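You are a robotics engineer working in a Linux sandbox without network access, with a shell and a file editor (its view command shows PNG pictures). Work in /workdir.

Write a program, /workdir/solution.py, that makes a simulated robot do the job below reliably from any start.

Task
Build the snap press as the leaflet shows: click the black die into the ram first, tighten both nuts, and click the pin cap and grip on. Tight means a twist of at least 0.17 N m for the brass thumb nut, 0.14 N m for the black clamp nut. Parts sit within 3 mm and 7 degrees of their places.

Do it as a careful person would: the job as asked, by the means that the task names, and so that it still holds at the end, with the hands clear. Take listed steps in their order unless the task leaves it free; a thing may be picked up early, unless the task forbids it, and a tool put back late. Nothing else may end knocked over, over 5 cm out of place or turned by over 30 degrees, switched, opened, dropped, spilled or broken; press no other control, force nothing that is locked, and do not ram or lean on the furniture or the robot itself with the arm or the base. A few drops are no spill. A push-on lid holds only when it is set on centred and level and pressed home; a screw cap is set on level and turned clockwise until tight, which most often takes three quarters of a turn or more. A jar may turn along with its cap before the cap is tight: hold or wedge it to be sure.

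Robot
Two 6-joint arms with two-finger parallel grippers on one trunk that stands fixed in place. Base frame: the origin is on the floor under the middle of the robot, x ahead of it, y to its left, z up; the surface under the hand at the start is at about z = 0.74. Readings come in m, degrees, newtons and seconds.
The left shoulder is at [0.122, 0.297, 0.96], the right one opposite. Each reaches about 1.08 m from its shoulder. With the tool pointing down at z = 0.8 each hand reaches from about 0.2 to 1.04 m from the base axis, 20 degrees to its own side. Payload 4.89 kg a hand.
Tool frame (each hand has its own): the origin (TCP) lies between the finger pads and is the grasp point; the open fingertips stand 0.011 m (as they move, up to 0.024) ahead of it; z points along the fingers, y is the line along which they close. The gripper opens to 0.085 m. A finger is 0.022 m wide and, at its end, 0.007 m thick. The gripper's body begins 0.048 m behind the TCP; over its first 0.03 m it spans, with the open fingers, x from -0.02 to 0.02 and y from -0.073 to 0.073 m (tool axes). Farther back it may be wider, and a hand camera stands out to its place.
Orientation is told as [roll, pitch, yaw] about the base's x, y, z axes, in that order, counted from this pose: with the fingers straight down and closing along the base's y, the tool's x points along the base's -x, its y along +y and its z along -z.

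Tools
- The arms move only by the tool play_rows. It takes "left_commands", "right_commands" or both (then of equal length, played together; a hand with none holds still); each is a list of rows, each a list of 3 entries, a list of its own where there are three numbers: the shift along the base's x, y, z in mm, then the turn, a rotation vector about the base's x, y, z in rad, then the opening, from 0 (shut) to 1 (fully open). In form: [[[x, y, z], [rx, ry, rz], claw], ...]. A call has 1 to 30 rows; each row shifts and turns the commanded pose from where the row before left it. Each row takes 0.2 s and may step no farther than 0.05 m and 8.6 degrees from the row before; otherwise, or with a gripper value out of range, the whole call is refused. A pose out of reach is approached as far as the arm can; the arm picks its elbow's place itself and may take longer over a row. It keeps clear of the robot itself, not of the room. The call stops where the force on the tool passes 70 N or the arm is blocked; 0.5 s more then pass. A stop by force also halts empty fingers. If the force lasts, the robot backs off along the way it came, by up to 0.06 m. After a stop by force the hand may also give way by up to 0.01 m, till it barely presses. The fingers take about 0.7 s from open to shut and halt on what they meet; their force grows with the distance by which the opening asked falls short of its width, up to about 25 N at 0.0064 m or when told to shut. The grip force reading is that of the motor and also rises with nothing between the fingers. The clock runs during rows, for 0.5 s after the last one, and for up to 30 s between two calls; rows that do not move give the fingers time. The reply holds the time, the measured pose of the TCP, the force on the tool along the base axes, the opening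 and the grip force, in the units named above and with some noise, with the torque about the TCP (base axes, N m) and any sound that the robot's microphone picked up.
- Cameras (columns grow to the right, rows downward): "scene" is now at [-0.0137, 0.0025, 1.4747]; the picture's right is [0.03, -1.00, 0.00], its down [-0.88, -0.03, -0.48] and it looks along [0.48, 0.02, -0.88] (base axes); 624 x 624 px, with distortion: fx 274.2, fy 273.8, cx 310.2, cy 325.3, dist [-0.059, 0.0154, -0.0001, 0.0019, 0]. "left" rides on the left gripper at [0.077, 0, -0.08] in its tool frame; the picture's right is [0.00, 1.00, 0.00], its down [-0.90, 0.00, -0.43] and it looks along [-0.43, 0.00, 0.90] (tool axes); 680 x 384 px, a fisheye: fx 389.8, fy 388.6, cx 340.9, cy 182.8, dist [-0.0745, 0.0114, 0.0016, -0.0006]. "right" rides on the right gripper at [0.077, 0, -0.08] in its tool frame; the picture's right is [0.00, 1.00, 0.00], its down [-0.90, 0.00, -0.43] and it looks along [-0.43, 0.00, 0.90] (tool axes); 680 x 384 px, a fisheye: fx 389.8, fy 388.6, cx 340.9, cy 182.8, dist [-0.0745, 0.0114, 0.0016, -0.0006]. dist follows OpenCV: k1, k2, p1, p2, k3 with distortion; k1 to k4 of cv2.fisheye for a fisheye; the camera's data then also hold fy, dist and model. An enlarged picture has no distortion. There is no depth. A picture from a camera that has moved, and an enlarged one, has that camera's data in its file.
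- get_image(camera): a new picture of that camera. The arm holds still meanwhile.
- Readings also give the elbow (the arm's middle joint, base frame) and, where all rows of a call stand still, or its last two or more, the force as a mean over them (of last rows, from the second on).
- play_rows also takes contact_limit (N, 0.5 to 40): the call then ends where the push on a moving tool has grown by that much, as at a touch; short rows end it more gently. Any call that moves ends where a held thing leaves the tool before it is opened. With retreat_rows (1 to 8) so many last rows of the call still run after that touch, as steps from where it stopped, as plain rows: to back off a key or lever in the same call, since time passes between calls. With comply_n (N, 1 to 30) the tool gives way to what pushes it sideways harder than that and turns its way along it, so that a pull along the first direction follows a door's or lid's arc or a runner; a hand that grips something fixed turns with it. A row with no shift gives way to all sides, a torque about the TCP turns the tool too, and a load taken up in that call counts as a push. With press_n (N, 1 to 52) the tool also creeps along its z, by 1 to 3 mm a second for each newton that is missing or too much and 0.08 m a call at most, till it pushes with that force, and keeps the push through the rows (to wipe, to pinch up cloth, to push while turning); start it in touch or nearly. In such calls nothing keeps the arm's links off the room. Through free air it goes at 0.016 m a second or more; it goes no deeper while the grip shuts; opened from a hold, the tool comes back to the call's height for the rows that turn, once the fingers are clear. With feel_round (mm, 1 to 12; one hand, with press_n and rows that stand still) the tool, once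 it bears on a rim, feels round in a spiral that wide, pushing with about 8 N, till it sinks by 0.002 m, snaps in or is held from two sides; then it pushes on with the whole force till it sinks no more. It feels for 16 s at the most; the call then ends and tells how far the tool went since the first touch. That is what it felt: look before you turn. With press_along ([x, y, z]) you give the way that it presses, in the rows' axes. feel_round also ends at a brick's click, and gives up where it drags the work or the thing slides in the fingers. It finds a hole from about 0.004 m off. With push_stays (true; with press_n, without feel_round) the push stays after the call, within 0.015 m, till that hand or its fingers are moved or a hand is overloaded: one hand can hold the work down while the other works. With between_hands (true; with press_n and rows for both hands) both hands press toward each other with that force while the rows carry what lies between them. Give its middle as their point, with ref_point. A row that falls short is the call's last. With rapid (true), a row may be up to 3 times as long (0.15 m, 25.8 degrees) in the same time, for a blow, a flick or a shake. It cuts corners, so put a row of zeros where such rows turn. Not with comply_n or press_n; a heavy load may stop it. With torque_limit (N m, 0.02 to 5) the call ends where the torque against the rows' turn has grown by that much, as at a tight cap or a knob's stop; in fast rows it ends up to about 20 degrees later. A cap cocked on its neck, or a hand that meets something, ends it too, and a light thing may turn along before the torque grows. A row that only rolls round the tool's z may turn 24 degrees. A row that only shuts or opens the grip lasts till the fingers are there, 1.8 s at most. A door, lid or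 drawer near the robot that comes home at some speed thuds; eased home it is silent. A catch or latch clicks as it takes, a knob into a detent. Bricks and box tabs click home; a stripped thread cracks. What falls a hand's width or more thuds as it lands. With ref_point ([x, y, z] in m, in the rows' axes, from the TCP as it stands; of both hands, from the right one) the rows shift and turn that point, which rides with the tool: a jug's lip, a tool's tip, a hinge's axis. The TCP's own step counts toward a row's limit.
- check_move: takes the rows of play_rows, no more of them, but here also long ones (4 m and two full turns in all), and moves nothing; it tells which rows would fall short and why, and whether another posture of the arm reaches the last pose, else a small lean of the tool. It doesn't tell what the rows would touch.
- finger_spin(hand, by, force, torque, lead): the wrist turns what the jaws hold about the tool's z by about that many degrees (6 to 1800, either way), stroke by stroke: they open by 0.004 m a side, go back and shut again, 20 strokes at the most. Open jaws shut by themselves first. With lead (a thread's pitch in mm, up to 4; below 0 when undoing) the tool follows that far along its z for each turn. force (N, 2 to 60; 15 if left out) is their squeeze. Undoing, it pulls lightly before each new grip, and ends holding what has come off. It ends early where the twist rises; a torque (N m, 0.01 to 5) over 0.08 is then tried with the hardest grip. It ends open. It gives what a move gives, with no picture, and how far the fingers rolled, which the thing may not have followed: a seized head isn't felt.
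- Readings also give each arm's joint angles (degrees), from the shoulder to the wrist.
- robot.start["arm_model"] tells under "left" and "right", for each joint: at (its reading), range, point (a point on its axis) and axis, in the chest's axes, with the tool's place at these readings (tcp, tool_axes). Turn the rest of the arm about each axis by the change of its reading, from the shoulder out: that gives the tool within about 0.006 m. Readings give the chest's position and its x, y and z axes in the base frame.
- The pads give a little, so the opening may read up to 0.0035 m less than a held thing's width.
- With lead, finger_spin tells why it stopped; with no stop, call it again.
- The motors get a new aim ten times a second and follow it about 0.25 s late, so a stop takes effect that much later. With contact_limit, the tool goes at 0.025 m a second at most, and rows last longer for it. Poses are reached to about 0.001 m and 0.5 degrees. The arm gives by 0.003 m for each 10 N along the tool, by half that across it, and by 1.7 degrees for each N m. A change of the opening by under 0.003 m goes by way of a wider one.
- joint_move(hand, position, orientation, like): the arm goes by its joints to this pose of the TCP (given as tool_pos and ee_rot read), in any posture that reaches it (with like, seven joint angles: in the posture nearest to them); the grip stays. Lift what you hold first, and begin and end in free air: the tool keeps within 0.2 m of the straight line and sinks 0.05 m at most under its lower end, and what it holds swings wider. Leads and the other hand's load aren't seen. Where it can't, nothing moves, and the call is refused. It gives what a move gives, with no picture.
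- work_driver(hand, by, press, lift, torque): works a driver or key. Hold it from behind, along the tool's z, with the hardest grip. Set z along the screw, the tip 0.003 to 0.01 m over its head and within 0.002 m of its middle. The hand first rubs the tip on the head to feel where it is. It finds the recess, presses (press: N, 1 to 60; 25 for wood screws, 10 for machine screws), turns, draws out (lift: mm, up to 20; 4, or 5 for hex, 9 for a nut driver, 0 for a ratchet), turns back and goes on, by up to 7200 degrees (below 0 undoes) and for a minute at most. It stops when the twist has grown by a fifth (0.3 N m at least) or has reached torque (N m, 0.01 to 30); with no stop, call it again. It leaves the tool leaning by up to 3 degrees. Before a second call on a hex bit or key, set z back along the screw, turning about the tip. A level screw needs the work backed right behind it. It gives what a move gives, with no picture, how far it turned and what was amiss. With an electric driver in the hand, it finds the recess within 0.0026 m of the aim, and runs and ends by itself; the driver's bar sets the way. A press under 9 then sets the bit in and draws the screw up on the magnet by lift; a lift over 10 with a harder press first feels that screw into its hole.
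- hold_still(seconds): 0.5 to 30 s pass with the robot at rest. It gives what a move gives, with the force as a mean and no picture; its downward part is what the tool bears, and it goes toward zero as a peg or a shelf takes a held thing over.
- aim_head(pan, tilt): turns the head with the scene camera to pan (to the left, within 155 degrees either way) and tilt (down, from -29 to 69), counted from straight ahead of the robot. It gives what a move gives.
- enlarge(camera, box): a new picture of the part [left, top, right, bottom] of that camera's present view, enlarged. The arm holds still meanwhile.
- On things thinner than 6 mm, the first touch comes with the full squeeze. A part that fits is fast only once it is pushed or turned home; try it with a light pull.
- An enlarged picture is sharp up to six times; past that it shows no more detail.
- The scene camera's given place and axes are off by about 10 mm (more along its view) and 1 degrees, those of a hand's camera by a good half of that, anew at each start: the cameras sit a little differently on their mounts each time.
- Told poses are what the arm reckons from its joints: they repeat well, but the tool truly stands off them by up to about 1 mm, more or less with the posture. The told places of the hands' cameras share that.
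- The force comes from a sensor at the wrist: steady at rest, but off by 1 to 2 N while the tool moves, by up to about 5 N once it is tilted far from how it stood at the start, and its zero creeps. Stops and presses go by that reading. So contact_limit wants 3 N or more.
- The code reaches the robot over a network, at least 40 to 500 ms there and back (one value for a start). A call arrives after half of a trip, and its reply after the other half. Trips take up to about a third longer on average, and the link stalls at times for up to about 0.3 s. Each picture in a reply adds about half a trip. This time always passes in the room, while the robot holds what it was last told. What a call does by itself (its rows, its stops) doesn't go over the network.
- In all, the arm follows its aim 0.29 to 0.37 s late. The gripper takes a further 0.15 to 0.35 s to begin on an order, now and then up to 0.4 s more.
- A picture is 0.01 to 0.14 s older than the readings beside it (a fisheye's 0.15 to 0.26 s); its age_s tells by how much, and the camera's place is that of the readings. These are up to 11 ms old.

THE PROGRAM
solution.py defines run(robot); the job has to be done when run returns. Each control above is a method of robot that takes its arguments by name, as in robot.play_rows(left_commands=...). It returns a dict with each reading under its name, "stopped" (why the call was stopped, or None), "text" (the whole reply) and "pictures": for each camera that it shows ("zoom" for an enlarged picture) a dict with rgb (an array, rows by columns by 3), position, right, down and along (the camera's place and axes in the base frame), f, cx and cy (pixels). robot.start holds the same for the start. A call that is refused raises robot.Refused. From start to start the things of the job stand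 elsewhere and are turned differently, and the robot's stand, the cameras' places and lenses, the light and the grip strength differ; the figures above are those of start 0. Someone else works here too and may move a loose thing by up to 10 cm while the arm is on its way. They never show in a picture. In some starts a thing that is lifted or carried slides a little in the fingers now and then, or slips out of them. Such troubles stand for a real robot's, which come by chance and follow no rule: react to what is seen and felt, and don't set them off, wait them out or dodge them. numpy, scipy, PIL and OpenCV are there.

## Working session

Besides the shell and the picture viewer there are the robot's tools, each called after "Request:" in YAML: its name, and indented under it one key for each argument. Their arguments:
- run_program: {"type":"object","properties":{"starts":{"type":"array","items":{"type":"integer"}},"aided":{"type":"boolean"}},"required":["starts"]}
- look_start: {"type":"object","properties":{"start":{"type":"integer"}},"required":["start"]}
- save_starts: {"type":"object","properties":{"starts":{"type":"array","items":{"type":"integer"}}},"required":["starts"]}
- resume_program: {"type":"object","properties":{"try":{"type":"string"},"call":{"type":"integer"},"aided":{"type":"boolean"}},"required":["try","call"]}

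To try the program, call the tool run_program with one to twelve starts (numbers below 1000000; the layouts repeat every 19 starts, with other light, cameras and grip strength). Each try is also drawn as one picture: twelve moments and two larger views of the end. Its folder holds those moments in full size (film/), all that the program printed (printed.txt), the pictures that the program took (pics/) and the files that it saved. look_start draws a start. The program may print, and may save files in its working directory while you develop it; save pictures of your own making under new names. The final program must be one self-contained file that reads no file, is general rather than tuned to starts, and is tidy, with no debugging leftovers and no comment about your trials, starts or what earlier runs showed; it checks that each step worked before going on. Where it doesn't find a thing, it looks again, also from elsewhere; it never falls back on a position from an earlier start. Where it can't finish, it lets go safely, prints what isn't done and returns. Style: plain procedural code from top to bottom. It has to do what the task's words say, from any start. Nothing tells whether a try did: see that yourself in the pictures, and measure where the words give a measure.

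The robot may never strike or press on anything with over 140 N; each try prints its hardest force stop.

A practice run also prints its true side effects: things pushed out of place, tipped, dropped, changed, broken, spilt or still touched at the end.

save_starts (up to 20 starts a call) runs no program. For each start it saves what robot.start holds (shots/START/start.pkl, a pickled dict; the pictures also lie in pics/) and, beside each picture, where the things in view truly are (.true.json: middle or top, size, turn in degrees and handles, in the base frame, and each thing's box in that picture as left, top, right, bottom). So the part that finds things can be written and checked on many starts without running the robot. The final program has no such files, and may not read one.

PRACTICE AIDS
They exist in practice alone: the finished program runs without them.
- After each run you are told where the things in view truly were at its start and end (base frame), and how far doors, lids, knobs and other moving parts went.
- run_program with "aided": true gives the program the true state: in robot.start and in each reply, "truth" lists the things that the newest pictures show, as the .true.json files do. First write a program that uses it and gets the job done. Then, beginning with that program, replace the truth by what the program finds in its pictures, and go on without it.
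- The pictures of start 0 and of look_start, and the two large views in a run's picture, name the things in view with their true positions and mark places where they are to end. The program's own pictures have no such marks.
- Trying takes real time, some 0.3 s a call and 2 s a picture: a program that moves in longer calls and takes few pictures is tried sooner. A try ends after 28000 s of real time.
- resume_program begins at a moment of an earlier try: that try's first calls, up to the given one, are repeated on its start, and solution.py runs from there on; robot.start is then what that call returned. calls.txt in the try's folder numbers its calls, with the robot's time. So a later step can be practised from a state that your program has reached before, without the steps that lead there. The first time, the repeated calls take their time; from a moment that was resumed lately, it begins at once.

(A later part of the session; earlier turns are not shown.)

```bash
cd /workdir; cat src/50_survey* src/55_find*
```

```text
# ---------------------------------------------------------------- where the board and the cameras really are

def tint(view, points):
    """The middling colour at those of the points that the view takes in."""
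    uv = project(view, points)
    return np.median(sample(view["rgb"], uv[inside(view, uv)][None])[0], axis=0)


def mat_points():
    x, y = np.meshgrid(np.arange(-160, 101, 17), np.arange(-420, 421, 17))
    return apply(S["press"], np.stack([x, y, 0 * x], -1)[abs(y) > 75])


def fixtures(view, P, lines=True):
    things = np.vstack([FRAME["tri"], FITTINGS["tri"]])
    return [(view, FRAME, P, None), (view, FITTINGS, P, apply(P, FRAME["tri"])),
            (view, GRID if lines else BOARD, P, apply(P, things))]


def refixed(view, fix):
    return dict(view, T=view["told"] @ fix)


def find_board(view):
    """The rough pose of the press, from the green of its board."""
    best, start = (-np.inf, None), S["press"]
    for yaw in range(-30, 31, 2):
        P = pose(start[:3, 3], turn(Z, yaw))
        x, y = np.meshgrid(np.arange(-500, 501, 5.0), np.arange(-850, 851, 5.0))
        r, g, b = np.moveaxis(np.log(sample(view["rgb"], project(view, apply(P, np.stack([x, y, 0 * x], -1)))) + 6.0), 2, 0)
        green = (g - r).clip(-0.3, 0.45)
        inner, outer = cv2.blur(green, (57, 173)), cv2.blur(green, (65, 181))
        score = (inner - (outer * 65 * 181 - inner * 57 * 173) / (65 * 181 - 57 * 173))[86:-86, 28:-28]
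        at = np.unravel_index(score.argmax(), score.shape)
        if score[at] > best[0]:
            best = score[at], P @ pose([x[86:, 28:][at] + 30, y[86:, 28:][at], 0])
    if best[0] < 0.1:
        raise RuntimeError("the kit's board is not in sight")
    return best[1]


def align_scene(views, reaches, lines):
    """Corrects the scene camera's pose by the board and the frame; returns the corrected views."""
    fix, aim = S["fix"]["scene"], pose(apply(inv(views[0]["told"] @ S["fix"]["scene"]), S["press"][:3, 3]))
    fixed = lambda x: fix @ nudged(aim, x) @ inv(aim)
    x = adjust(lambda x: [item for view in views for item in fixtures(refixed(view, fixed(x)), S["press"], lines)],
               [15, 15, 20, 0.03, 0.03, 0.03], reaches)
    S["fix"]["scene"] = fixed(x)
    return [refixed(view, fixed(x)) for view in views]


def find_leaflet(view):
    """The pose of the leaflet that stands behind the board, from its white face; None if none shows."""
    P = S["press"]
    paper = (hue(view, "steel") > 0.3) | (view["rgb"].min(2) > 235)
    paper = cv2.morphologyEx(paper.astype(np.uint8), cv2.MORPH_OPEN, np.ones((3, 3)))
    paper = cv2.morphologyEx(paper, cv2.MORPH_CLOSE, np.ones((25, 25))).astype(np.float32)
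    y, up = np.meshgrid(np.arange(-250, 251, 10.0) + 5, np.arange(-35, 100, 10.0))
    face = np.stack([up * np.where(up > 0, 97 / 265, 1), y, up.clip(0)], -1).reshape(-1, 3)
    sign = np.where((abs(y) < 210) & (up > 0), 1.0, -1.0).ravel()
    guesses = [P @ pose([x, side, -9], turn(Z, yaw)) for x in range(115, 260, 8) for side in range(-200, 201, 10) for yaw in range(-24, 25, 3)]
    scores = np.array([(sample(paper, project(view, apply(T, face))[None])[0] - 0.5) @ sign / len(sign) for T in guesses])
    if scores.max() < 0.2:
        return None
    moved = lambda x: nudged(guesses[scores.argmax()], [x[0], x[1], 0, 0, 0, x[2]] * np.ones(6))
    return moved(adjust(lambda x: [(view, LEAFLET, moved(x), apply(P, FRAME["tri"]))], [8, 8, 0.05], (6, 4, 2)))


def move_world(P):
    """Takes P as the press's pose, and everything that was found beside the press along with it."""
    change = P @ inv(S["press"])
    told = S["lens"]["scene"]["told"]
    S["fix"]["scene"] = inv(told) @ change @ told @ S["fix"]["scene"]
    S.update(press=P, at={name: change @ T for name, T in S["at"].items()}, leaflets=[change @ T for T in S["leaflets"]],
             strays=[apply(change, cloud) for cloud in S["strays"]])


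def align_hands(views, board_known):
    """Finds how the hands' cameras sit on their mounts, and where the press stands, from views of the frame and the board's lines."""
    P, centre, fix = S["press"], apply(S["press"], [0, 0, 15]), dict(S["fix"])
    press = lambda x: nudged(P, np.r_[x[:3], 0, 0, x[3]])
    fixes = lambda x: {hand: nudged(fix[hand], x[4 + 6 * i:10 + 6 * i]) for i, hand in enumerate(HANDS)}
    spread = np.array(([0.3, 0.3, 0.3, 0.001] if board_known else [20, 20, 5, 0.03]) + [5, 5, 12, 0.012, 0.012, 0.012] * 2)
    seen = []
    for view in views:
        if inside(view, project(view, centre), 40):
            _, _, slide = scan(view, FRAME, "blue", S["fixed"][np.abs(S["fixed"][:, 1]) < 61], [P], centre, 60, 55)[0]
            seen.append((view, project(view, centre) + slide))
    misses = lambda x: np.concatenate([x / spread] + [
        (project(refixed(view, fixes(x)[view["camera"]]), apply(press(x), [0, 0, 15])) - uv) / 3 for view, uv in seen])
    x = least_squares(misses, np.zeros(16), x_scale=spread, loss="soft_l1").x
    for reaches, lines in (((10, 7, 5), False), ((5, 3, 2, 1.5, 1, 1), True)):
        staged = lambda x: [item for view in views for item in fixtures(refixed(view, fixes(x)[view["camera"]]), press(x), lines)]
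        x = adjust(staged, spread, reaches, x, 400)
    move_world(press(x))
    S["fix"].update(fixes(x))
    return min(np.concatenate([support(*item, 0.6) for item in fixtures(refixed(view, S["fix"][view["camera"]]), S["press"])[::2]]).mean()
               for view in views)


# ---------------------------------------------------------------- finding parts

def middle(name, T):
    return apply(T, PARTS[name]["centre"])


def grounded(name, T, eye):
    """T slid along the line of sight till the part rests on the board or table."""
    ray = middle(name, T) - eye
    for _ in range(2):
        points = apply(T, PARTS[name]["skin"])
        least, most = ((points[:, 2] - floor(points, rim)).min() for rim in (3, -3))
        T = shifted(T, -ray * (max(least, 0) + min(most, 0)) / ray[2])
    return T


def may_lean(name, T):
    """Whether the part lies over the board's edge or against one of its fittings."""
    points = apply(T, PARTS[name]["skin"])
    heights = np.r_[floor(points, 3), floor(points, -3)]
    low, high = points.min(0)[None], points.max(0)[None]
    return np.ptp(heights) > 1 or box_gap(apply(S["press"], S["fixed"][S["fixed"][:, 2] > 3]), low, high) < 4


def nearest_rest(name, T):
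    """The least rotation that would lay the part in one of its resting poses."""
    down = -T[2, :3]
    ways = PARTS[name]["rests"]
    if PARTS[name]["spins"]:
        ways = [turn(Z, heading(down)) @ way for way in ways]
    return swing(T[:3, :3] @ min(ways, key=lambda way: angle(way, down)), -Z)


def fit(views, name, T, spread, reaches, screens=None):
    """The pose near T that fits the views best; spread is how far off T may be, in mm and degrees about the base's axes."""
    centre = pose(middle(name, T))
    moved = lambda x: nudged(centre, x) @ inv(centre) @ T
    spread = np.r_[spread[:3], np.radians(spread[3:])]
    return moved(adjust(lambda x: [(view, PARTS[name]["shape"], moved(x), screens) for view in views], spread, reaches))


def likeness(view, name, T, screens=None, loose=False):
    """About 1 where the picture shows the part at T, and under 0.5 where it does not."""
    info, centre = PARTS[name], middle(name, T)
    scale = pixels_per_mm(view, centre)
    edges = support(view, info["shape"], T, screens, 0.3 + 0.35 / scale + 0.3 * (name == "spring")).mean()
    small = cropped(view, project(view, centre), (1.4 * info["size"] + 6) * scale, min(1, 45 / info["size"] / scale))
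    body, colour = silhouette(small, info["shape"], T), hue(small, info["colour"])
    free = np.ones_like(body) if screens is None else 1 - silhouette(small, dict(tri=screens), np.eye(4))
    halo = (cv2.dilate(body, np.ones((11, 11))) - cv2.dilate(body, np.ones((3, 3)))) * free
    filled, spilt, clear = ((c * mask).sum() / (mask.sum() + 1) for c, mask in ((colour, body * free), (colour, halo), (hue(small, "ground"), halo)))
    shown = inside(view, project(view, apply(T, info["skin"]))).mean()
    score = edges + 0.4 * (min(filled * (2.5 if info["colour"] == "steel" else 1.2), 1) - 1.5 * spilt) - loose * max(0.45 - clear, 0)
    return score * min(shown + 0.15, 1)


def identify(view, name, uv, window, screens=None, guess=None):
    """The likeness and the pose of the best fit of a loose part near the pixel uv."""
    info, eye = PARTS[name], view["T"][:3, 3]
    centred = lambda R, at: grounded(name, pose(spot_at(view, at, S["press"][2, 3]) - R @ info["centre"], R), eye)
    kinds = [[centred(turn(Z, yaw) @ swing(down, -Z), uv) for yaw in
              ([0] if info["spins"] and abs(down[2]) > 0.99 else range(0, 360, 12 if info["spins"] else 8))] for down in info["rests"]]
    if info["spins"] and any(may_lean(name, T) for kind in kinds for T in kind[::6]):
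        kinds.append([centred(turn(Z, yaw) @ turn(Y, tilt), uv) for tilt in (20, 42, 65, 115, 140) for yaw in range(0, 360, 24)])
    kind_of = {id(T): k for k, kind in enumerate(kinds) for T in kind}
    ranked = scan(view, info["shape"], info["colour"], info["cloud"], sum(kinds, []), middle(name, kinds[0][0]), info["size"], window)
    tried, best = [], (-1, kinds[0][0])
    if guess is not None and ranked:
        ranked.append((ranked[0][0], guess, project(view, middle(name, guess)) - uv))
    for rough, T, slide in ranked:
        kind, axes = kind_of.get(id(T), -1), T[:3, 2:3] if info["spins"] else T[:3, :3]
        alike = [other for k, other in tried if k == kind]
        if rough > ranked[0][0] - 0.2 and len(alike) < 3 - (len(tried) > 4) * 2 and all(np.abs(axes - other).max() > 0.3 for other in alike):
            tried.append((kind, axes))
            T = centred(T[:3, :3], uv + slide)
            lean = 15 if kind == len(info["rests"]) else 7 if kind < 0 or may_lean(name, T) else 0.2
            coarse = max(info["size"] / 11, 2)
            for reaches in ((coarse, coarse, coarse * 0.6), (coarse * 0.6, 1, 0.8, 0.6)):
                T = grounded(name, fit([view], name, T, [5, 5, 0.3, lean, lean, 10], reaches, screens), eye)
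            tilt = np.degrees(np.linalg.norm(rotvec(nearest_rest(name, T))))
            best = max(best, (likeness(view, name, T, screens, True) - min(tilt, 10) * 0.008, T), key=lambda b: b[0])
    return best


def blobs(view, colour, known):
    """The middles, in pixels, and the areas, in square mm, of the patches of a colour outside the known mask."""
    scale = pixels_per_mm(view, spot_at(view, np.array(view["rgb"].shape[1::-1]) / 2, S["press"][2, 3]))
    disc = lambda mm: cv2.getStructuringElement(cv2.MORPH_ELLIPSE, (int(mm * scale) | 1,) * 2)
    mask = (hue(view, colour) > 0.5).astype(np.uint8) * (1 - cv2.dilate(known, disc(4)))
    if colour == "steel":
        mask = cv2.morphologyEx(mask, cv2.MORPH_CLOSE, disc(2.5))
    mask = cv2.morphologyEx(cv2.morphologyEx(mask, cv2.MORPH_OPEN, disc(3.5)), cv2.MORPH_CLOSE, disc(7))
    _, _, stats, middles = cv2.connectedComponentsWithStats(mask)
    return [(uv, area / scale ** 2) for uv, area in zip(middles[1:], stats[1:, 4]) if area > 30 * scale ** 2]


def search(view, names, screens=None):
    """Looks for the named parts in an enlarged picture; returns the pose of each that it finds."""
    things = [(FRAME, S["press"]), (FITTINGS, S["press"])] + [(LEAFLET, T) for T in S["leaflets"]]
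    things += [(PARTS[name]["shape"], T) for name, T in S["at"].items() if name not in names]
    things += [(dict(tri=screens), np.eye(4))] * (screens is not None)
    known, found = np.max([silhouette(view, *thing) for thing in things], axis=0), {}
    for colour in sorted({PARTS[name]["colour"] for name in names}):
        kin, spots = [name for name in names if PARTS[name]["colour"] == colour], blobs(view, colour, known)
        scores, poses = np.zeros((len(kin), len(spots))), {}
        for i, j in np.ndindex(scores.shape):
            info, (uv, area) = PARTS[kin[i]], spots[j]
            share = area / np.sort(info["high"] - info["low"])[1:].prod()
            if (0.02 if colour == "steel" else 0.1) < share < 3.5:
                window = info["size"] * (0.9 if colour == "steel" or share < 0.35 else 0.45)
                scores[i, j], poses[i, j] = identify(view, kin[i], uv, window, screens)
        for i, j in sorted(zip(*linear_sum_assignment(scores * (scores > 0.68), maximize=True)), key=lambda ij: -scores[ij]):
            if scores[i, j] > 0.68 and not any(overlap(kin[i], poses[i, j], *other) for other in found.items()):
                found[kin[i]] = poses[i, j]
                S.setdefault("scores", {})[kin[i]] = scores[i, j]
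    return found


def overlap(name, T, other, U):
    """Whether two parts at these poses would take up the same room."""
    near = lambda a, A, b, B: np.linalg.norm(apply(A, PARTS[a]["cloud"]) - middle(b, B), axis=1).min() < 12
    return near(name, T, other, U) or near(other, U, name, T)


def screens_for(view, *but):
    """The triangles of all that may hide something in the view: the frame, the fingers and every part but the named ones."""
    things = [(PARTS[name]["shape"], T) for name, T in dict(S["at"], frame=S["press"]).items() if name not in but] + [(FITTINGS, S["press"])]
    tri = [apply(T, shape["tri"]) for shape, T in things]
    for hand, load in S["held"].items():
        T = view["tool"] if hand == view["camera"] else tool(hand)
        tri.append(finger_mesh(hand, T))
        if load and load[0] not in but:
            tri.append(apply(T @ load[1], PARTS[load[0]]["shape"]["tri"]))
    tri = np.vstack(tri)
    uv = project(view, tri)
    return tri[(uv.max(1) > 0).all(1) & (uv.min(1) < view["rgb"].shape[1::-1]).all(1)]


def scene_tiles():
    """Enlarged pictures from the scene camera that cover the board and the table around it."""
    return [close_view("scene", apply(S["press"], corners([x - 150, y - 145, 0], [x + 150, y + 145, 40])), 2)
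            for x in (-140, 160) for y in (420, 140, -140, -420)]


def take_stock(view, names):
    """Looks for the named parts in a view, twice, as one part may hide another; returns those not found."""
    for _ in range(2):
        found = search(view, names, screens_for(view, *names)) if names else {}
        S["at"].update(found)
        names = [name for name in names if name not in found]
        if not found:
            break
    return names


def take_viewpoint(hand, target, distance, yaws, slants):
    """Takes the hand's camera to the first place that it reaches of those from which it sees the target so; False if there is none."""
    cloud = obstacles(hand=OTHER[hand])
    for T in (viewpoint(hand, target, distance, yaw, slant) for slant in slants for yaw in yaws):
        if posture(hand, T)[0] > 3 and clearance(hand, T, 85, cloud) > 20 and travel(hand, T):
            set_claw(hand, 85)
            return True
    return False


def wide_view(hand):
    return close_view(hand, apply(tool(hand), corners([-200, -200, 81], [200, 200, 81])))


def seek(names):
    """Finds the named parts anew: with the scene camera, then with each hand's camera from several places."""
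    for name in names:
        S["at"].pop(name, None)
    free = [hand for hand in HANDS if not S["held"][hand]]
    for hand in free:
        park(hand)
    names = take_stock(plan_view(scene_tiles(), [-285, -560], [300, 560], 1.6), names)
    for x, y in ((-170, 350), (-170, 90), (90, 350), (90, 130), (-60, 540), (-60, 230)):
        for hand in free:
            target = apply(S["press"], [x, SIDE[hand] * y, 0])
            yaws = heading(target - S["arm"][hand]["base"]) + np.array([0, 45, -45, 90, -90, 135, -135])
            if names and take_viewpoint(hand, target, 360, yaws, (8, 20, 32)):
                names = take_stock(wide_view(hand), names)
                park(hand)
    if names:
        raise RuntimeError("not found: " + ", ".join(names))


def locate(names):
    """Seeks those of the named parts whose places are not known."""
    if set(names) - set(S["at"]):
        seek([name for name in names if name not in S["at"]])


def survey():
    """Finds the board, the leaflet and every part, and how the three cameras really sit."""
    for hand in HANDS:
        park(hand)
    order("aim_head", pan=0, tilt=56)
    S["press"] = find_board(whole_view("scene"))
    sight = S["press"][:3, 3] - S["lens"]["scene"]["T"][:3, 3]
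    order("aim_head", pan=float(heading(sight)), tilt=float(90 - angle(sight, -Z)))
    view = whole_view("scene")
    S["press"] = find_board(view)
    for depth in (0, 30, -30):
        S["fix"]["scene"] = pose([0, 0, depth])
        view, = align_scene([view], (20, 14, 10, 7, 5, 4, 3), False)
        tiles = align_scene(scene_tiles(), (5, 3, 2, 1), True)
        if np.concatenate([support(*fixtures(tile, S["press"])[2], 0.6) for tile in tiles]).mean() > 0.6:
            break
    else:
        raise RuntimeError("the board does not look as it should")
    plan = plan_view(tiles, [-285, -560], [300, 560], 1.6)
    S["mat"]["scene"] = tint(plan, mat_points())
    S["leaflets"] = [T for T in [find_leaflet(plan)] if T is not None]
    S["at"] = {name: S["press"] @ T for name, T in CRADLED.items()}
    missing = take_stock(plan, [name for name in PARTS if name not in (*CRADLED, "frame", "ram with die")])
    views = []
    for hand in HANDS:
        set_claw(hand, 85)
        for y, yaw, slant, distance in ((110, 0, 8, 400), (50, -80, 25, 340), (40, 0, 45, 330), (50, 80, 22, 340)):
            if travel(hand, viewpoint(hand, apply(S["press"], [-40, SIDE[hand] * y, 0]), distance, SIDE[hand] * yaw, slant)):
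                views.append(wide_view(hand))
                S["mat"].setdefault(hand, tint(views[-1], mat_points()))
        park(hand)
    if len(S["mat"]) < 3 or align_hands(views, False) < 0.25:
        raise RuntimeError("the hands' cameras do not make out the frame")
    if missing:
        attempt(lambda: seek(missing))
```

```bash
cd /workdir; cat src/30_vision*; cat dev/trace.py dev/full.py dev/why.py dev/brief.sh dev/ed.py dev/all.py dev/show.py
```

```text
# ---------------------------------------------------------------- cameras and edges

def project(view, points):
    q = (np.asarray(points, float) - view["T"][:3, 3]) @ view["T"][:3, :3]
    depth = np.maximum(q[..., 2], 1e-3)
    x, y = q[..., 0] / depth, q[..., 1] / depth
    k = view["dist"]
    if view["model"] == "fisheye":
        r = np.hypot(x, y) + 1e-12
        t = np.arctan(r)
        s = t * (1 + k[0] * t ** 2 + k[1] * t ** 4 + k[2] * t ** 6 + k[3] * t ** 8) / r
        x, y = x * s, y * s
    elif view["model"] == "radial":
        r2 = np.minimum(x * x + y * y, 4)
        s = 1 + k[0] * r2 + k[1] * r2 ** 2 + k[4] * r2 ** 3
        x, y = x * s + 2 * k[2] * x * y + k[3] * (r2 + 2 * x * x), y * s + k[2] * (r2 + 2 * y * y) + 2 * k[3] * x * y
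    uv = np.stack([view["f"] * x + view["cx"], view["fy"] * y + view["cy"]], -1)
    return np.where(q[..., 2:] > 1, uv, -1e4).clip(-1e4, 1e4)


def spot_at(view, uv, height):
    """The point at that height that shows at the pixel uv of an enlarged picture."""
    ray = view["T"][:3, :3] @ [(uv[0] - view["cx"]) / view["f"], (uv[1] - view["cy"]) / view["fy"], 1]
    return view["T"][:3, 3] + ray * (height - view["T"][2, 3]) / min(ray[2], -0.05)


def pixels_per_mm(view, point):
    ray = unit(point - view["T"][:3, 3])
    side = unit(np.cross(ray, view["T"][:3, 1]))
    return np.sqrt(abs(np.linalg.det(project(view, point + np.array([side, np.cross(ray, side)])) - project(view, point))))


def inside(view, uv, margin=0):
    h, w = view["rgb"].shape[:2]
    return (uv[..., 0] >= margin) & (uv[..., 0] <= w - 1 - margin) & (uv[..., 1] >= margin) & (uv[..., 1] <= h - 1 - margin)


def sample(image, uv):
    uv = uv.astype(np.float32)
    return cv2.remap(image, uv[..., 0], uv[..., 1], cv2.INTER_LINEAR, borderMode=cv2.BORDER_REPLICATE)


def hidden(points, eye, tri):
    """Which of the points lie behind any of the triangles, seen from the eye."""
    a, b, c = tri[:, 0] - eye, tri[:, 1] - eye, tri[:, 2] - eye
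    normal = np.cross(b - a, c - a)
    reach = (normal * a).sum(1)
    front = reach < 0
    a, b, c, normal, reach = a[front], b[front], c[front], normal[front], reach[front]
    far = np.linalg.norm(points - eye, axis=1)
    ray = (points - eye) / far[:, None]
    hit = (ray @ np.cross(a, b).T < 0) & (ray @ np.cross(b, c).T < 0) & (ray @ np.cross(c, a).T < 0)
    return (hit & ((ray @ normal.T) * (far[:, None] - 0.7) < reach)).any(1)


def outline(shape, T, view, screens=None, most=260, rough=False):
    """Indices of the shape's edge points that show in the view; screens are triangles of things in the way."""
    eye = apply(inv(T), view["T"][:3, 3])
    ray = unit(eye - shape["point"])
    f1, f2 = (ray * shape["n1"]).sum(1), (ray * shape["n2"]).sum(1)
    index = np.flatnonzero(((f1 > 0) != (f2 > 0)) | (shape["sharp"] & (f1 > 0.02)))
    index = index[np.abs((ray[index] * shape["tangent"][index]).sum(1)) < 0.97]
    index = index[inside(view, project(view, apply(T, shape["point"][index])), 4)]
    if len(index) > most:
        index = index[np.linspace(0, len(index) - 1, most).astype(int)]
    if not rough:
        index = index[~hidden(shape["point"][index], eye, shape["tri"])]
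    if screens is not None and len(screens):
        index = index[~hidden(apply(T, shape["point"][index]), view["T"][:3, 3], screens)]
    return index


def across(shape, T, view, index):
    """Where edge points fall in the view, the direction across the edge there, and the pixels to a mm."""
    points = apply(T, shape["point"][index])
    uv = project(view, points)
    along = project(view, points + 0.1 * shape["tangent"][index] @ T[:3, :3].T) - uv
    return uv, unit(along)[:, ::-1] * [-1, 1], np.percentile(np.linalg.norm(along, axis=1), 75) * 10


def silhouette(view, shape, T):
    mask = np.zeros(view["rgb"].shape[:2], np.uint8)
    for triangle in project(view, apply(T, shape["tri"])):
        if triangle.min() > -9e3:
            cv2.fillConvexPoly(mask, np.rint(triangle * 8).astype(np.int32), 1, shift=3)
    return mask


def softened(view, halvings):
    """The view's picture, evened in contrast, blurred and halved so many times."""
    levels = view["soft"]
    if not levels:
        levels.append(cv2.GaussianBlur(np.sqrt(view["rgb"].astype(np.float32) + 8), (0, 0), 0.9))
    while len(levels) <= halvings:
        levels.append(cv2.pyrDown(levels[-1]))
    return levels[halvings]


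def edginess(view, uv, normal, offsets, blur, line=False):
    """How strong an edge (or a bright line) of the right direction is, at the offsets across each point."""
    halvings = int(np.clip(np.log2(max(blur, 1) * 1.33), 0, 3))
    at = (uv[:, None] + offsets[None, :, None] * normal[:, None]) / 2 ** halvings
    tangent = normal[:, ::-1] * [-1, 1]
    read = lambda i, j: sample(softened(view, halvings), at + (i * normal + j * tangent)[:, None])
    if line:
        left, middle, right = ((read(i, -1.5) + read(i, 0) + read(i, 1.5)).sum(2) for i in (-2.2, 0, 2.2))
        return 0.3 * np.maximum(2 * middle - left - right - 0.6 * abs(left - right), 0)
    a, b, c, d = (read(i, j) for i in (0.8, -0.8) for j in (0.8, -0.8))
    return 0.8 * np.maximum(np.linalg.norm(a + b - c - d, axis=2) - np.linalg.norm(a - b + c - d, axis=2), 0)


def match(view, uv, normal, reach, scale, line):
    """For each point the best edge within about reach mm across it: its offset in pixels and a weight."""
    reach = max(reach * scale, 1.1)
    step = 0.6 if line else max(0.5, reach / 10)
    offsets = np.arange(-int(1.5 * reach / step + 2), int(1.5 * reach / step + 2) + 1) * step
    e = edginess(view, uv, normal, offsets, scale / 2.5 if line else reach / 6, line)
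    mid = e[:, 1:-1]
    worth = ((mid > e[:, :-2]) & (mid >= e[:, 2:])) * mid ** 2 / (mid ** 2 + EDGE ** 2)
    best = (worth * np.sqrt(np.sqrt(mid)) * np.exp(-0.8 * (offsets[1:-1] / reach) ** 2)).argmax(1)
    rows = np.arange(len(uv))
    low, top, high = e[rows, best], e[rows, best + 1], e[rows, best + 2]
    fine = np.clip(0.5 * (low - high) / np.minimum(low - 2 * top + high, -1e-6), -0.5, 0.5)
    return offsets[best + 1] + fine * step, worth[rows, best]


def adjust(staged, spread, reaches, x=None, most=260):
    """The numbers x, likely within their spreads, that lay the edges of staged(x) on those in the pictures.

    staged(x) is a list of (view, shape, pose, screens). The edges are sought within each reach in turn.
    """
    spread = np.array(spread, float)
    x = np.zeros(len(spread)) if x is None else x
    for reach in reaches:
        probes = [staged(x + 1e-3 * e) for e in np.diag(spread)]
        slopes, gaps, weights = [np.zeros((0, len(x)))], [[]], [[]]
        for k, (view, shape, T, screens) in enumerate(staged(x)):
            index = outline(shape, T, view, screens, most)
            if len(index) > 3:
                uv, normal, scale = across(shape, T, view, index)
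                gap, weight = match(view, uv, normal, reach, scale, "line" in shape)
                moved = np.array([project(p[k][0], apply(p[k][2], shape["point"][index])) for p in probes])
                slopes.append(((moved - uv) * normal).sum(2).T * 1e3 / scale)
                gaps.append(gap / scale)
                weights.append(weight)
        J, gap, weight = np.vstack(slopes), np.concatenate(gaps), np.concatenate(weights) / max(0.5, reach / 2) ** 2
        step = np.zeros(len(x))
        for width in (1, 0.7, 0.5, 0.4, 0.4):
            w = weight / (1 + ((gap - J @ step) / (width * reach)) ** 2) ** 2
            step = np.linalg.solve(J.T @ (J * w[:, None]) + np.eye(len(x)), J.T @ (w * gap) - x / spread)
        x = x + step * spread
    return x


def support(view, shape, T, screens=None, within=0.3):
    """For each edge point in sight, from 0 to 1, how surely the picture shows an edge there."""
    index = outline(shape, T, view, screens, 400)
    if len(index) < 4:
        return np.zeros(1)
    uv, normal, scale = across(shape, T, view, index)
    gap, weight = match(view, uv, normal, 2 * within, scale, "line" in shape)
    return weight * np.exp(-0.5 * (gap / max(within * scale, 0.7)) ** 2)


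def plan_view(views, low, high, scale):
    """One picture, straight down from the camera that took the views, of a rectangle in the press's axes."""
    P, eye = S["press"], apply(inv(S["press"]), views[0]["T"][:3, 3])
    y, x = np.meshgrid(np.arange(high[1], low[1], -1 / scale), np.arange(high[0], low[0], -1 / scale))
    ground = apply(P, np.stack([x, y, 0 * x], -1))
    rgb, best = np.zeros(x.shape + (3,), np.uint8), np.full(x.shape, -1.0)
    for view in views:
        uv = project(view, ground)
        worth = np.where(inside(view, uv, 1), np.minimum(uv, np.array(view["rgb"].shape[1::-1]) - uv).min(2) * view["f"] ** 2, -2)
        rgb[worth > best] = sample(view["rgb"], uv)[worth > best]
        best = np.maximum(best, worth)
    return dict(camera=views[0]["camera"], rgb=rgb, soft=[], model=None, dist=None, T=P @ pose(eye, np.array([-Y, -X, -Z]).T),
                f=scale * eye[2], fy=scale * eye[2], cx=scale * (high[1] - eye[1]), cy=scale * (high[0] - eye[0]))


def cropped(view, uv, half, zoom):
    """The square of the view within half pixels of uv, scaled by zoom."""
    size, corner = int(2 * half * zoom) + 1, np.asarray(uv) - half
    rgb = cv2.getRectSubPix(view["rgb"], (2 * int(half) + 9,) * 2, (float(uv[0]), float(uv[1])))
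    rgb = cv2.GaussianBlur(rgb, (0, 0), 0.4 / zoom) if zoom < 0.8 else rgb
    start = (int(half) + 4 - half) * zoom
    rgb = cv2.warpAffine(rgb, np.array([[zoom, 0, -start], [0, zoom, -start]]), (size, size))
    return dict(view, rgb=rgb, soft=[], f=view["f"] * zoom, fy=view["fy"] * zoom,
                cx=(view["cx"] - corner[0]) * zoom, cy=(view["cy"] - corner[1]) * zoom)


def hue(view, colour):
    """From 0 to 1 for each pixel, how much it has the colour of that name; the green of the board sets the white."""
    rgb = cv2.GaussianBlur(view["rgb"].astype(np.float32), (0, 0), 0.8) * (MAT / S["mat"][view["camera"]]).astype(np.float32)
    r, g, b = np.moveaxis(np.log(rgb + 6), 2, 0)
    red, blue, light = r - g, b - g, g - np.log(MAT[1] + 6)
    ramp = lambda v, low, high: ((v - low) / (high - low)).clip(0, 1)
    neutral = ramp(blue, -0.19, -0.11) * ramp(blue, 0.16, 0.09) * ramp(red, -0.16, -0.09) * ramp(red, 0.2, 0.12)
    if colour == "ground":
        return ramp(blue, -0.55, -0.45) * ramp(blue, -0.08, -0.15) * ramp(abs(red), 0.4, 0.32) * ramp(light, -1.1, -0.8)
    if colour == "steel":
        return neutral * ramp(light, -1.1, -0.8)
    if colour == "black":
        return np.maximum(neutral * ramp(light, -0.2, -0.45), ramp(light, -0.9, -1.2) * ramp(abs(blue), 0.5, 0.35) * ramp(blue, 0.25, 0.1) * ramp(red, 0.5, 0.3))
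    if colour == "blue":
        return ramp(blue, 0.05, 0.16) * ramp(red, -0.05, -0.2)
    if colour == "red":
        return ramp(red, 0.5, 0.8)
    return ramp(blue, -0.47, -0.65) * ramp(red, 0.8, 0.6)


def scan(view, shape, colour, points, poses, middle, size, window):
    """For each pose, how well the shape fits at best when it is slid in the picture by up to window mm, and that slide."""
    scale = pixels_per_mm(view, middle)
    zoom = min(26 / size / scale, 1.5)
    small = cropped(view, project(view, middle), (1.6 * size + window) * scale + 4, zoom)
    picture = np.sqrt(small["rgb"].astype(np.float32) + 8)
    du, dv = (cv2.Sobel(picture, -1, *d) / 4 for d in ((1, 0), (0, 1)))
    e = np.array([np.linalg.norm(du * np.cos(a) + dv * np.sin(a), axis=2) for a in np.arange(8) * np.pi / 8])
    e = np.maximum(e - np.roll(e, 4, 0), 0) ** 2
    maps = [cv2.GaussianBlur(cv2.dilate(m / (m + 0.5), np.ones((3, 3))), (0, 0), 0.7) for m in e] + [hue(small, colour)]
    maps, side = np.array(maps, np.float32).ravel(), len(picture)
    steps = np.arange(-int(window * scale * zoom / 2), int(window * scale * zoom / 2) + 1) * 2
    slides = np.stack(np.meshgrid(steps, steps), -1).reshape(-1, 2)
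    found = []
    for T in poses:
        index = outline(shape, T, small, most=90, rough=True)
        if len(index) > 5:
            uv, normal, _ = across(shape, T, small, index)
            way = np.rint(np.arctan2(normal[:, 1], normal[:, 0]) * 8 / np.pi).astype(int) % 8
            body = np.unique(np.rint(project(small, apply(T, points)) / 5).astype(int) @ [5, 5 * side]) + 8 * side ** 2
            edge, body = (maps.take(at[:, None] + slides @ [1, side], mode="clip") for at in (np.rint(uv).astype(int) @ [1, side] + way * side ** 2, body))
            score = edge.mean(0) + (0.15 if colour == "steel" else 0.5) * (body - 0.5).sum(0) / np.sqrt(50 * len(body))
            found.append((score.max(), T, slides[score.argmax()] / zoom))
    return sorted(found, key=lambda f: -f[0])
# ---- tracing
LOG=dict(calls=0,views=0,marks=[],verbose=False)
_order,_close_view,_plan,_likeness,_look_in_hand,_look_at_loose=order,close_view,plan,likeness,look_in_hand,look_at_loose
def say(*a): print(*a,flush=True); open('log.txt','a').write(' '.join(str(x) for x in a)+'\n')
def note(*a): open('log.txt','a').write(f"  [{LOG['calls']} {S['reading']['clock']:.0f}s] "+' '.join(str(x) for x in a)+'\n')
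def local(T): return apply(inv(S['press']),T[:3,3])
def order(name,**k):
    LOG['calls']+=1
    r=_order(name,**k)
    if name=='check_move' and 'fall short' in r['text']: note('check_move',r['text'][-230:].replace('\n',' '))
    if name not in('enlarge','get_image','check_move','aim_head') and (r['stopped'] or r.get('heard') or (set(k)-{'left_commands','right_commands','torque_limit','seconds'} and k.get('contact_limit')!=7)):
        h=LOG['hand']=k.get('hand') or ('left' if 'left_commands' in k else 'right' if 'right_commands' in k else LOG.get('hand','right'))
        note(name,h,{a:b for a,b in k.items() if 'commands' not in a and a!='hand'},'at',local(tool(h)),'F',force_on(h),'M',np.array(r[h+'_torque']),'op %.1f'%opening_of(h),
             {a:str(b)[:50 if a=='stopped' else 200] for a,b in r.items() if b and not a.startswith(('left','right','chest','head','stopped ')) and a not in('text','pictures','truth','clock')})
    return r
def close_view(*a,**k):
    v=_close_view(*a,**k); LOG['views']+=1; v['id']=LOG['views']; keep(f"v{v['id']}",v); LOG['view']=v; return v
def mark(name,T,text=''):
    LOG['marks'].append((LOG['view']['id'],name,T,text)); pickle.dump(LOG['marks'],open('marks.pkl','wb'))
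def plan(name,*a):
    t=time.time(); r=_plan(name,*a); note('plan',name,S['last plan'],'%.1fs'%(time.time()-t)); return r
def look_in_hand(h):
    n,H=S['held'][h]; ok=_look_in_hand(h)
    if ok:
        v=LOG['view']; H2=S['held'][h][1]; l=_likeness(v,n,v['tool']@H2,finger_mesh(h,v['tool']))
        note('in hand',n,'v%d'%v['id'],'l %.2f'%l,'mid',middle(n,H2),'d',middle(n,H2)-middle(n,H),np.degrees(rotvec(H2[:3,:3]@H[:3,:3].T)),'op %.1f'%opening_of(h),'Fz %.1f'%force_on(h)[2],'tool',(inv(tool(h))@v['tool'])[:3,3]); mark(n,v['tool']@H2,'held %.2f'%l)
    else: say('LOST',n,opening_of(h))
    return ok
def look_at_loose(h,n):
    old=S['at'][n]; d=_look_at_loose(h,n); v=LOG['view']; T=S['at'][n]; l=_likeness(v,n,T,screens_for(v,n))
    note('loose',n,'v%d'%v['id'],'l %.2f'%l,'moved %.1f'%d,middle(n,T)-middle(n,old),'at',local(T),'tilt %.1f'%angle(T[:3,2],Z)); mark(n,T,'loose %.2f'%l); return d
def checkpoint(name):
    order('hold_still',seconds=0.5); S['log']=(LOG['calls'],LOG['views']); dump(name); say('==',name,'call',LOG['calls'],'t %.0f'%S['reading']['clock'])
def restore(robot,path):
    S.clear(); S.update(pickle.load(open(path,'rb'))); S.update(robot=robot,reading=robot.start); LOG['calls'],LOG['views']=S['log']; S.setdefault('idle',{}); S.setdefault('barred',[]); S.setdefault('taken',{}); S.setdefault('clicked',False)

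_play=play
def play(hand,path,*a,**k):
    r=_play(hand,path,*a,**k)
    if LOG['verbose']: note('play',hand,'off',tool(hand)[:3,3]-path[-1][:3,3],np.degrees(rotvec(tool(hand)[:3,:3]@path[-1][:3,:3].T)),'F',force_on(hand),'op %.1f'%opening_of(hand))
    return r
_sight,_slide_in,_vantage=sight,slide_in,vantage
def vantage(h,n,hover):
    T=_vantage(h,n,hover); note('vantage',n,(T-hover)[:3,3],'tool z',hover[:3,2],'x',hover[:3,0]); return T
def sight(h,n):
    on=SEATS[n][0]; old=pose_of(on); T=_sight(h,n); v=LOG['view']; s=support(v,PARTS[on]['shape'],T,screens_for(v,on))
    note('sight',on,'v%d'%v['id'],'s %.2f n %d'%(s.mean(),len(s)),'d seat',(seat_of(n,T)[0]-seat_of(n,old)[0])[:3,3],np.degrees(rotvec(T[:3,:3]@old[:3,:3].T))); mark(on,T,'sight %.2f'%s.mean()); return T
def slide_in(h,seat,*a,**k):
    r=_slide_in(h,seat,*a,**k); n,H=S['held'][h]; note('slid',n,r,'off',(tool(h)@H-seat)[:3,3],'origin',local(tool(h)@H),'load',force_on(h)-S['idle'][h]); return r
install.__defaults__=(slide_in,None,None)
_confirm,_pinch_round,_line_up_eye,_fit=confirm,pinch_round,line_up_eye,fit
def confirm(h,n):
    seat=seat_of(n)[0]; old=S['at'][n]; k=LOG['views']+1
    try: _confirm(h,n)
    finally:
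        v=loadv('v%d'%k); T=S['at'].get(n,old); s=support(v,PARTS[n]['shape'],T,screens_for(v,n),0.5); LOG['view']=v
        note('confirm',n,'v%d'%k,'s %.2f n %d'%(s.mean(),len(s)),local(T),'off seat',middle(n,T)-middle(n,seat),'tilt %.1f'%angle(T[:3,2],seat[:3,2]),'yaw %.1f'%wrap(heading(T[:3,0])-heading(seat[:3,0]))); mark(n,T,'confirm')
_move_both=move_both
def move_both(by):
    _move_both(by); LOG.setdefault('pinch',[]).append('/'.join('%.0f,%.0f'%tuple((force_on(h)-S['idle'][h])@S['press'][:3,:2]*[-SIDE[h],SIDE[h]]) for h in HANDS))
def pinch_round(*a):
    LOG['pinch']=[]; r=_pinch_round(*a); note('pinch',a,'%.3f'%r,*LOG['pinch']); return r
def fit(views,n,T,*a,**k):
    U=_fit(views,n,T,*a,**k)
    if LOG.get('fits'): note('  fit',n,'v%d'%views[0]['id'],local(U),'d',(U-T)[:3,3],np.degrees(rotvec(U[:3,:3]@T[:3,:3].T))); mark(n,U,'fit')
    return U
def line_up_eye():
    LOG['fits']=True
    try: _line_up_eye()
    finally: LOG['fits']=False
def shot(h,n,T=None):
    T=S['at'][n] if T is None else T; v=close_view(h,box_of(n,T,12)); sc=screens_for(v,n); U=fit([v],n,T,[1.5,1.5,1.5,2,2,2],(3,2,1.4,1,.7,.5),sc)
    note('shot',n,'v%d'%v['id'],'l %.2f'%_likeness(v,n,U,sc),local(U),'d',(U-T)[:3,3],np.degrees(rotvec(U[:3,:3]@T[:3,:3].T))); mark(n,U,'shot'); return U
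def stereo(hand,names,at=(-20,0,120),dist=230,ways=((-80,50),(-30,45),(0,20))):
    views=[]
    for yaw,slant in ways:
        if travel(hand,viewpoint(hand,apply(S['press'],at),dist,SIDE[hand]*yaw,slant)):
            views.append(close_view(hand,np.vstack([box_of(n,S['at'][n],5) for n in names])))
            for n in names:
                v=views[-1]; T=fit([v],n,S['at'][n],[1.5,1.5,1.5,2,2,2],(3,2,1.4,1,.7,.5),screens_for(v,n)); note('  one',n,local(T),np.degrees(rotvec(T[:3,:3]@seat_of(n)[0][:3,:3].T))); mark(n,T,'stereo')
    for n in names:
        T0=S['at'][n]; c=pose(middle(n,T0)); moved=lambda x:nudged(c,x)@inv(c)@T0
        T=moved(adjust(lambda x:[(v,PARTS[n]['shape'],moved(x),screens_for(v,n)) for v in views],[2,2,2,.03,.03,.03],(3,2,1.4,1,.7,.5)))
        note('stereo',n,local(T),np.degrees(rotvec(T[:3,:3]@seat_of(n)[0][:3,:3].T))); S['at'][n]=T
import traceback
_perform=perform
def attempt(action):
    try: action(); return True
    except (RuntimeError,S['robot'].Refused) as e:
        say('TROUBLE',LOG['calls'],str(e)[:150]); open('log.txt','a').write(traceback.format_exc()[-1500:]); dump('trouble%d'%LOG['calls']); return False
def perform(step):
    ok=_perform(step); n=[w for w,s in STEPS if s is step][0]; k=[s for w,s in STEPS].index(step)
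    order('hold_still',seconds=0.5); S['log']=(LOG['calls'],LOG['views']); dump('step%d'%k); note('==',k,n,ok); return ok
_seek=seek
def seek(names):
    note('SEEK',names)
    _seek(names); note('sought',{n:(local(S['at'][n]).round().tolist(),round(angle(S['at'][n][:3,2],Z)),round(S['scores'][n],2).item()) for n in names})
def carry_on(robot,path,first,last=99):
    restore(robot,path)
    for words,step in STEPS[first:last+1]:
        if not perform(step): say('NOT DONE',words); return
    attempt(free_hands); say('BUILT')
exec(open('/workdir/dev/all.py').read())
def load(p):
    S.clear(); S.update(pickle.load(open(p,'rb'))); S.setdefault('barred',[])
def local(T): return apply(inv(S['press']),T[:3,3])
def loose_options(name,n=6):
    cloud=obstacles(name); st=station(name,S['at'][name],cloud); G,widths,poor=grasps(name)
    idx=np.argwhere(np.isfinite(st['cost'])); print(name,'at',local(S['at'][name]),'axis',S['at'][name][:3,2],'finite',len(idx),'leaflet',[local(T) for T in S['leaflets']])
    out=[]
    for h,g,s in idx[np.random.default_rng(0).permutation(len(idx))[:1500]]:
        W=st['spins'][s]@G[g]; out.append((min(clearance(HANDS[h],T,widths[g]+14,cloud) for T in (W,backed(W,14),backed(W,35))),clearance(HANDS[h],W,widths[g]+5,cloud),HANDS[h],W[:3,2].round(2),W[:3,1].round(2),round(float(st['cost'][h,g,s]+poor[g]),1)))
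    for o in sorted(out,key=lambda o:-o[0])[:n]: print('  %.1f %.1f'%o[:2],*o[2:])
def deep(name,goals,own=False,hands=HANDS):
    t=time.time(); keep={}
    import builtins
    global stopovers,station,look_into
    _so,_li=stopovers,look_into; n=[0]
    def so(*a): keep['stops']=_so(*a); return keep['stops']
    def li(name,place,h,g): n[0]+=1; keep.setdefault('first',place); return _li(name,place,h,g)
    stopovers,look_into=so,li
    try: plan(name,goals,hands,own); print('plan',S['last plan'])
    except RuntimeError as e: print(e)
    stopovers,look_into=_so,_li
    print('looks',n[0],'%.1fs'%(time.time()-t),'goal finite',[np.isfinite(g['best']).sum(1) for g in goals])
    if 'first' in keep:
        st=keep['first']; print('start finite',np.isfinite(st['best']).sum(1),'sure',len(st['sure']))
        for p in keep.get('stops',[])[::max(1,len(keep.get('stops',[]))//14)]: print('  stop',local(p['spins'][0]).round(),p['spins'][0][:3,2].round(1),np.isfinite(p['best']).sum(1),'with start',np.isfinite(p['best']+st['best']).sum(1),'with goal',np.isfinite(p['best']+goals[0]['best']).sum(1))
#!/bin/bash
# brief.sh RUNDIR...: only the lines that tell of something odd
for d in "$@"; do echo "=== $d"; python3 - "$d" <<'PY'
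import re,sys
L=open(sys.argv[1]+'/log.txt').read().split('\n'); t0=0; times=[]
for l in L:
    odd=False
    m=re.search(r' l (-?[\d.]+) ',l)
    if ' loose ' in l: odd=float(m[1])<0.8 or float(re.search(r'moved ([\d.]+)',l)[1])>6
    elif ' in hand ' in l: odd=float(m[1])<0.7 or max(abs(float(x)) for x in re.search(r' d \[([^\]]*)\]',l)[1].split())>2.5
    elif ' slid ' in l: odd='False' in l
    elif ' confirm ' in l: odd=float(re.search(r' s ([\d.]+)',l)[1])<0.5 or max(abs(float(x)) for x in re.search(r'off seat \[([^\]]*)\]',l)[1].split())>1.6 or float(re.search(r'tilt ([\d.]+)',l)[1])>3
    elif ' sight ' in l: odd=float(re.search(r' s ([\d.]+)',l)[1])<0.5
    elif ' pinch ' in l: l=l[:l.index(')')+7]+' n=%d'%l.count('/'); odd=True
    elif ' == ' in l: odd='False' in l; t=int(re.search(r' (\d+)s\]',l)[1]); times.append(t-t0); t0=t
    elif re.search('TROUBLE|LOST|SEEK|sought|pop|thud|feel_round|check_move (?!,)',l) and not l.startswith(('    ','  File')): odd=True
    if odd: print(re.sub(r' +',' ',l)[:190])
print('times',times)
PY
done
def sub(f,a,b,n=1):
    f='/workdir/'+f; s=open(f).read(); assert s.count(a)>=1,(f,a); assert n!=1 or s.count(a)==1,('many',f,a); open(f,'w').write(s.replace(a,b))
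import glob as _g
for _f in sorted(_g.glob('/workdir/src/*.py'))+['/workdir/dev/devkit.py']: exec(compile(open(_f).read(),_f,'exec'))
exec(open('dev/all.py').read())
import sys
d=sys.argv[1]; ids=[int(a) for a in sys.argv[2:]]; M=pickle.load(open(d+'/marks.pkl','rb')); ims=[]
if ids: M=[m for i in ids for m in ([m for m in M if m[0]==i] or [(i,None,None,'')])]
M=M[-18:]; size=520 if len(M)<=3 else 390 if len(M)<=8 else 260
for i,n,T,t in M:
    v=loadv(f'{d}/v{i}'); ims.append(label(draw(v,[(FRAME if n=='frame' else PARTS[n]['shape'],T)] if n else [],size,None),f'v{i} {n} {t}'))
tile(ims,min(len(ims),1560//size))
```

```bash
cd /workdir; ls runs/044_start7 | grep -v '^v' ; tail -30 runs/044_start7/log.txt | cut -c1-220; cat dev/devkit.py
```

```text
calls.txt
film
film.png
log.txt
marks.pkl
pics
printed.txt
solution.py
step0.state
step1.state
step2.state
trouble68.state
trouble70.state
                             ~~~~^^^^^^^^^^^^^^^^^^^^^^^^^^^^^^^^^^^^^^^^^^^^^^^^^^^^^^^^^^^^^^^^^^^^^^^^^^^^^^^^^^^^^^^^^^^
  File "solution.py", line 2073, in plan
    t=time.time(); r=_plan(name,*a); note('plan',name,S['last plan'],'%.1fs'%(time.time()-t)); return r
                     ~~~~~^^^^^^^^^
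  File "solution.py", line 1383, in plan
    raise RuntimeError(f"no hand can take the {name} to its place")
RuntimeError: no hand can take the brass die to its place
TROUBLE 70 no hand can take the brass die to its place
Traceback (most recent call last):
  File "solution.py", line 2140, in attempt
    try: action(); return True
         ~~~~~~^^
  File "solution.py", line 1973, in <lambda>
    ("put the brass die in the anvil", lambda: put_on("brass die")),
                                               ~~~~~~^^^^^^^^^^^^^
  File "solution.py", line 1887, in put_on
    hand = install(name, lambda *place: slide_in(*place, push, slack, feel))
  File "solution.py", line 1712, in install
    hand, W = bring(name, goals or (lambda: seat_stations(name)))
              ~~~~~^^^^^^^^^^^^^^^^^^^^^^^^^^^^^^^^^^^^^^^^^^^^^^
  File "solution.py", line 1581, in bring
    hand, g, W, then, last = plan(name, goals(), [hand for hand in HANDS if hand != S["busy"]], bool(S["busy"]) or not pick)
                             ~~~~^^^^^^^^^^^^^^^^^^^^^^^^^^^^^^^^^^^^^^^^^^^^^^^^^^^^^^^^^^^^^^^^^^^^^^^^^^^^^^^^^^^^^^^^^^^
  File "solution.py", line 2073, in plan
    t=time.time(); r=_plan(name,*a); note('plan',name,S['last plan'],'%.1fs'%(time.time()-t)); return r
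                     ~~~~~^^^^^^^^^
  File "solution.py", line 1383, in plan
    raise RuntimeError(f"no hand can take the {name} to its place")
RuntimeError: no hand can take the brass die to its place
  [71 145s] == 2 put the brass die in the anvil False

# ======================= development helpers
import pickle, time, os
from PIL import Image
np.set_printoptions(precision=2, suppress=True, linewidth=200)
TRUE={"brass die":"brass die","edge guide":"edge guide","head":"press head","spring":"return spring","ram":"ram","lever":"press lever","pin":"pivot pin","thumb nut":"brass thumb nut","clamp nut":"black clamp nut","black die":"black die","grip":"lever grip","cap":"pin cap"}
def keep(name,view):
    pickle.dump({k:v for k,v in view.items() if k not in('soft','rgb')},open(name+'.pkl','wb')); Image.fromarray(view['rgb']).save(name+'.png',compress_level=1); return view
def loadv(name):
    v=pickle.load(open(name+'.pkl','rb')); v['rgb']=np.array(Image.open(name+'.png').convert('RGB')); v['soft']=[]; return v
def dump(name): pickle.dump(dict({k:v for k,v in S.items() if k not in('robot','reading')},grasps={},reading={k:v for k,v in S.get('reading',{}).items() if k not in('pictures',)}),open(name+'.state','wb'))
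def truth_world(truth):
    T={t['name']:t for t in truth}
    S['press']=pose(np.array(T['press frame']['centre'])*1000*[1,1,0]+[0,0,749.3])
    t=T['snap press leaflet']; S['leaflets']=[(pose(np.array(t['centre'])*1000*[1,1,0]+[0,0,740],turn(Z,t['yaw']+90))@pose([-96.5,0,0]))]
    return T
def draw(view,items,size=480,crop=None,rot=True):
    im=view['rgb'].copy(); uvs=[]
    for shape,T,*sc in items:
        i=outline(shape,T,view,sc[0] if sc else None,most=700); uvs.append(project(view,apply(T,shape['point'][i])))
    lo=np.zeros(2); w=max(im.shape)
    if crop and uvs and len(uvs[0]): uv=uvs[0]; c=(uv.max(0)+uv.min(0))/2; w=np.ptp(uv,axis=0).max()*crop+10; lo=c-w/2
    k=size/w
    if k<0.7: im=cv2.GaussianBlur(im,(0,0),0.4/k)
    im=cv2.warpAffine(im,np.array([[k,0,-lo[0]*k],[0,k,-lo[1]*k]]),(size,size if crop else int(im.shape[0]*k)),flags=cv2.INTER_CUBIC)
    for uv,col in zip(uvs,[(255,0,255),(0,255,255),(255,128,0)]*9):
        for u in (uv-lo)*k: cv2.circle(im,(int(u[0]*16),int(u[1]*16)),10,col,-1,cv2.LINE_AA,4)
    return np.ascontiguousarray(im[::-1,::-1] if rot and view['camera']!='scene' else im)
def label(im,text):
    for k,t in enumerate(text.split('\n')):
        cv2.putText(im,t,(3,13+14*k),0,0.42,(0,0,0),3); cv2.putText(im,t,(3,13+14*k),0,0.42,(255,255,255),1)
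    return im
def tile(ims,cols,name='pics/a.png'):
    h=max(i.shape[0] for i in ims); w=max(i.shape[1] for i in ims); rows=-(-len(ims)//cols)
    W=np.zeros((h*rows,w*cols,3),np.uint8)
    for k,i in enumerate(ims): W[h*(k//cols):h*(k//cols)+i.shape[0],w*(k%cols):w*(k%cols)+i.shape[1]]=i
    Image.fromarray(W).save(name)
```

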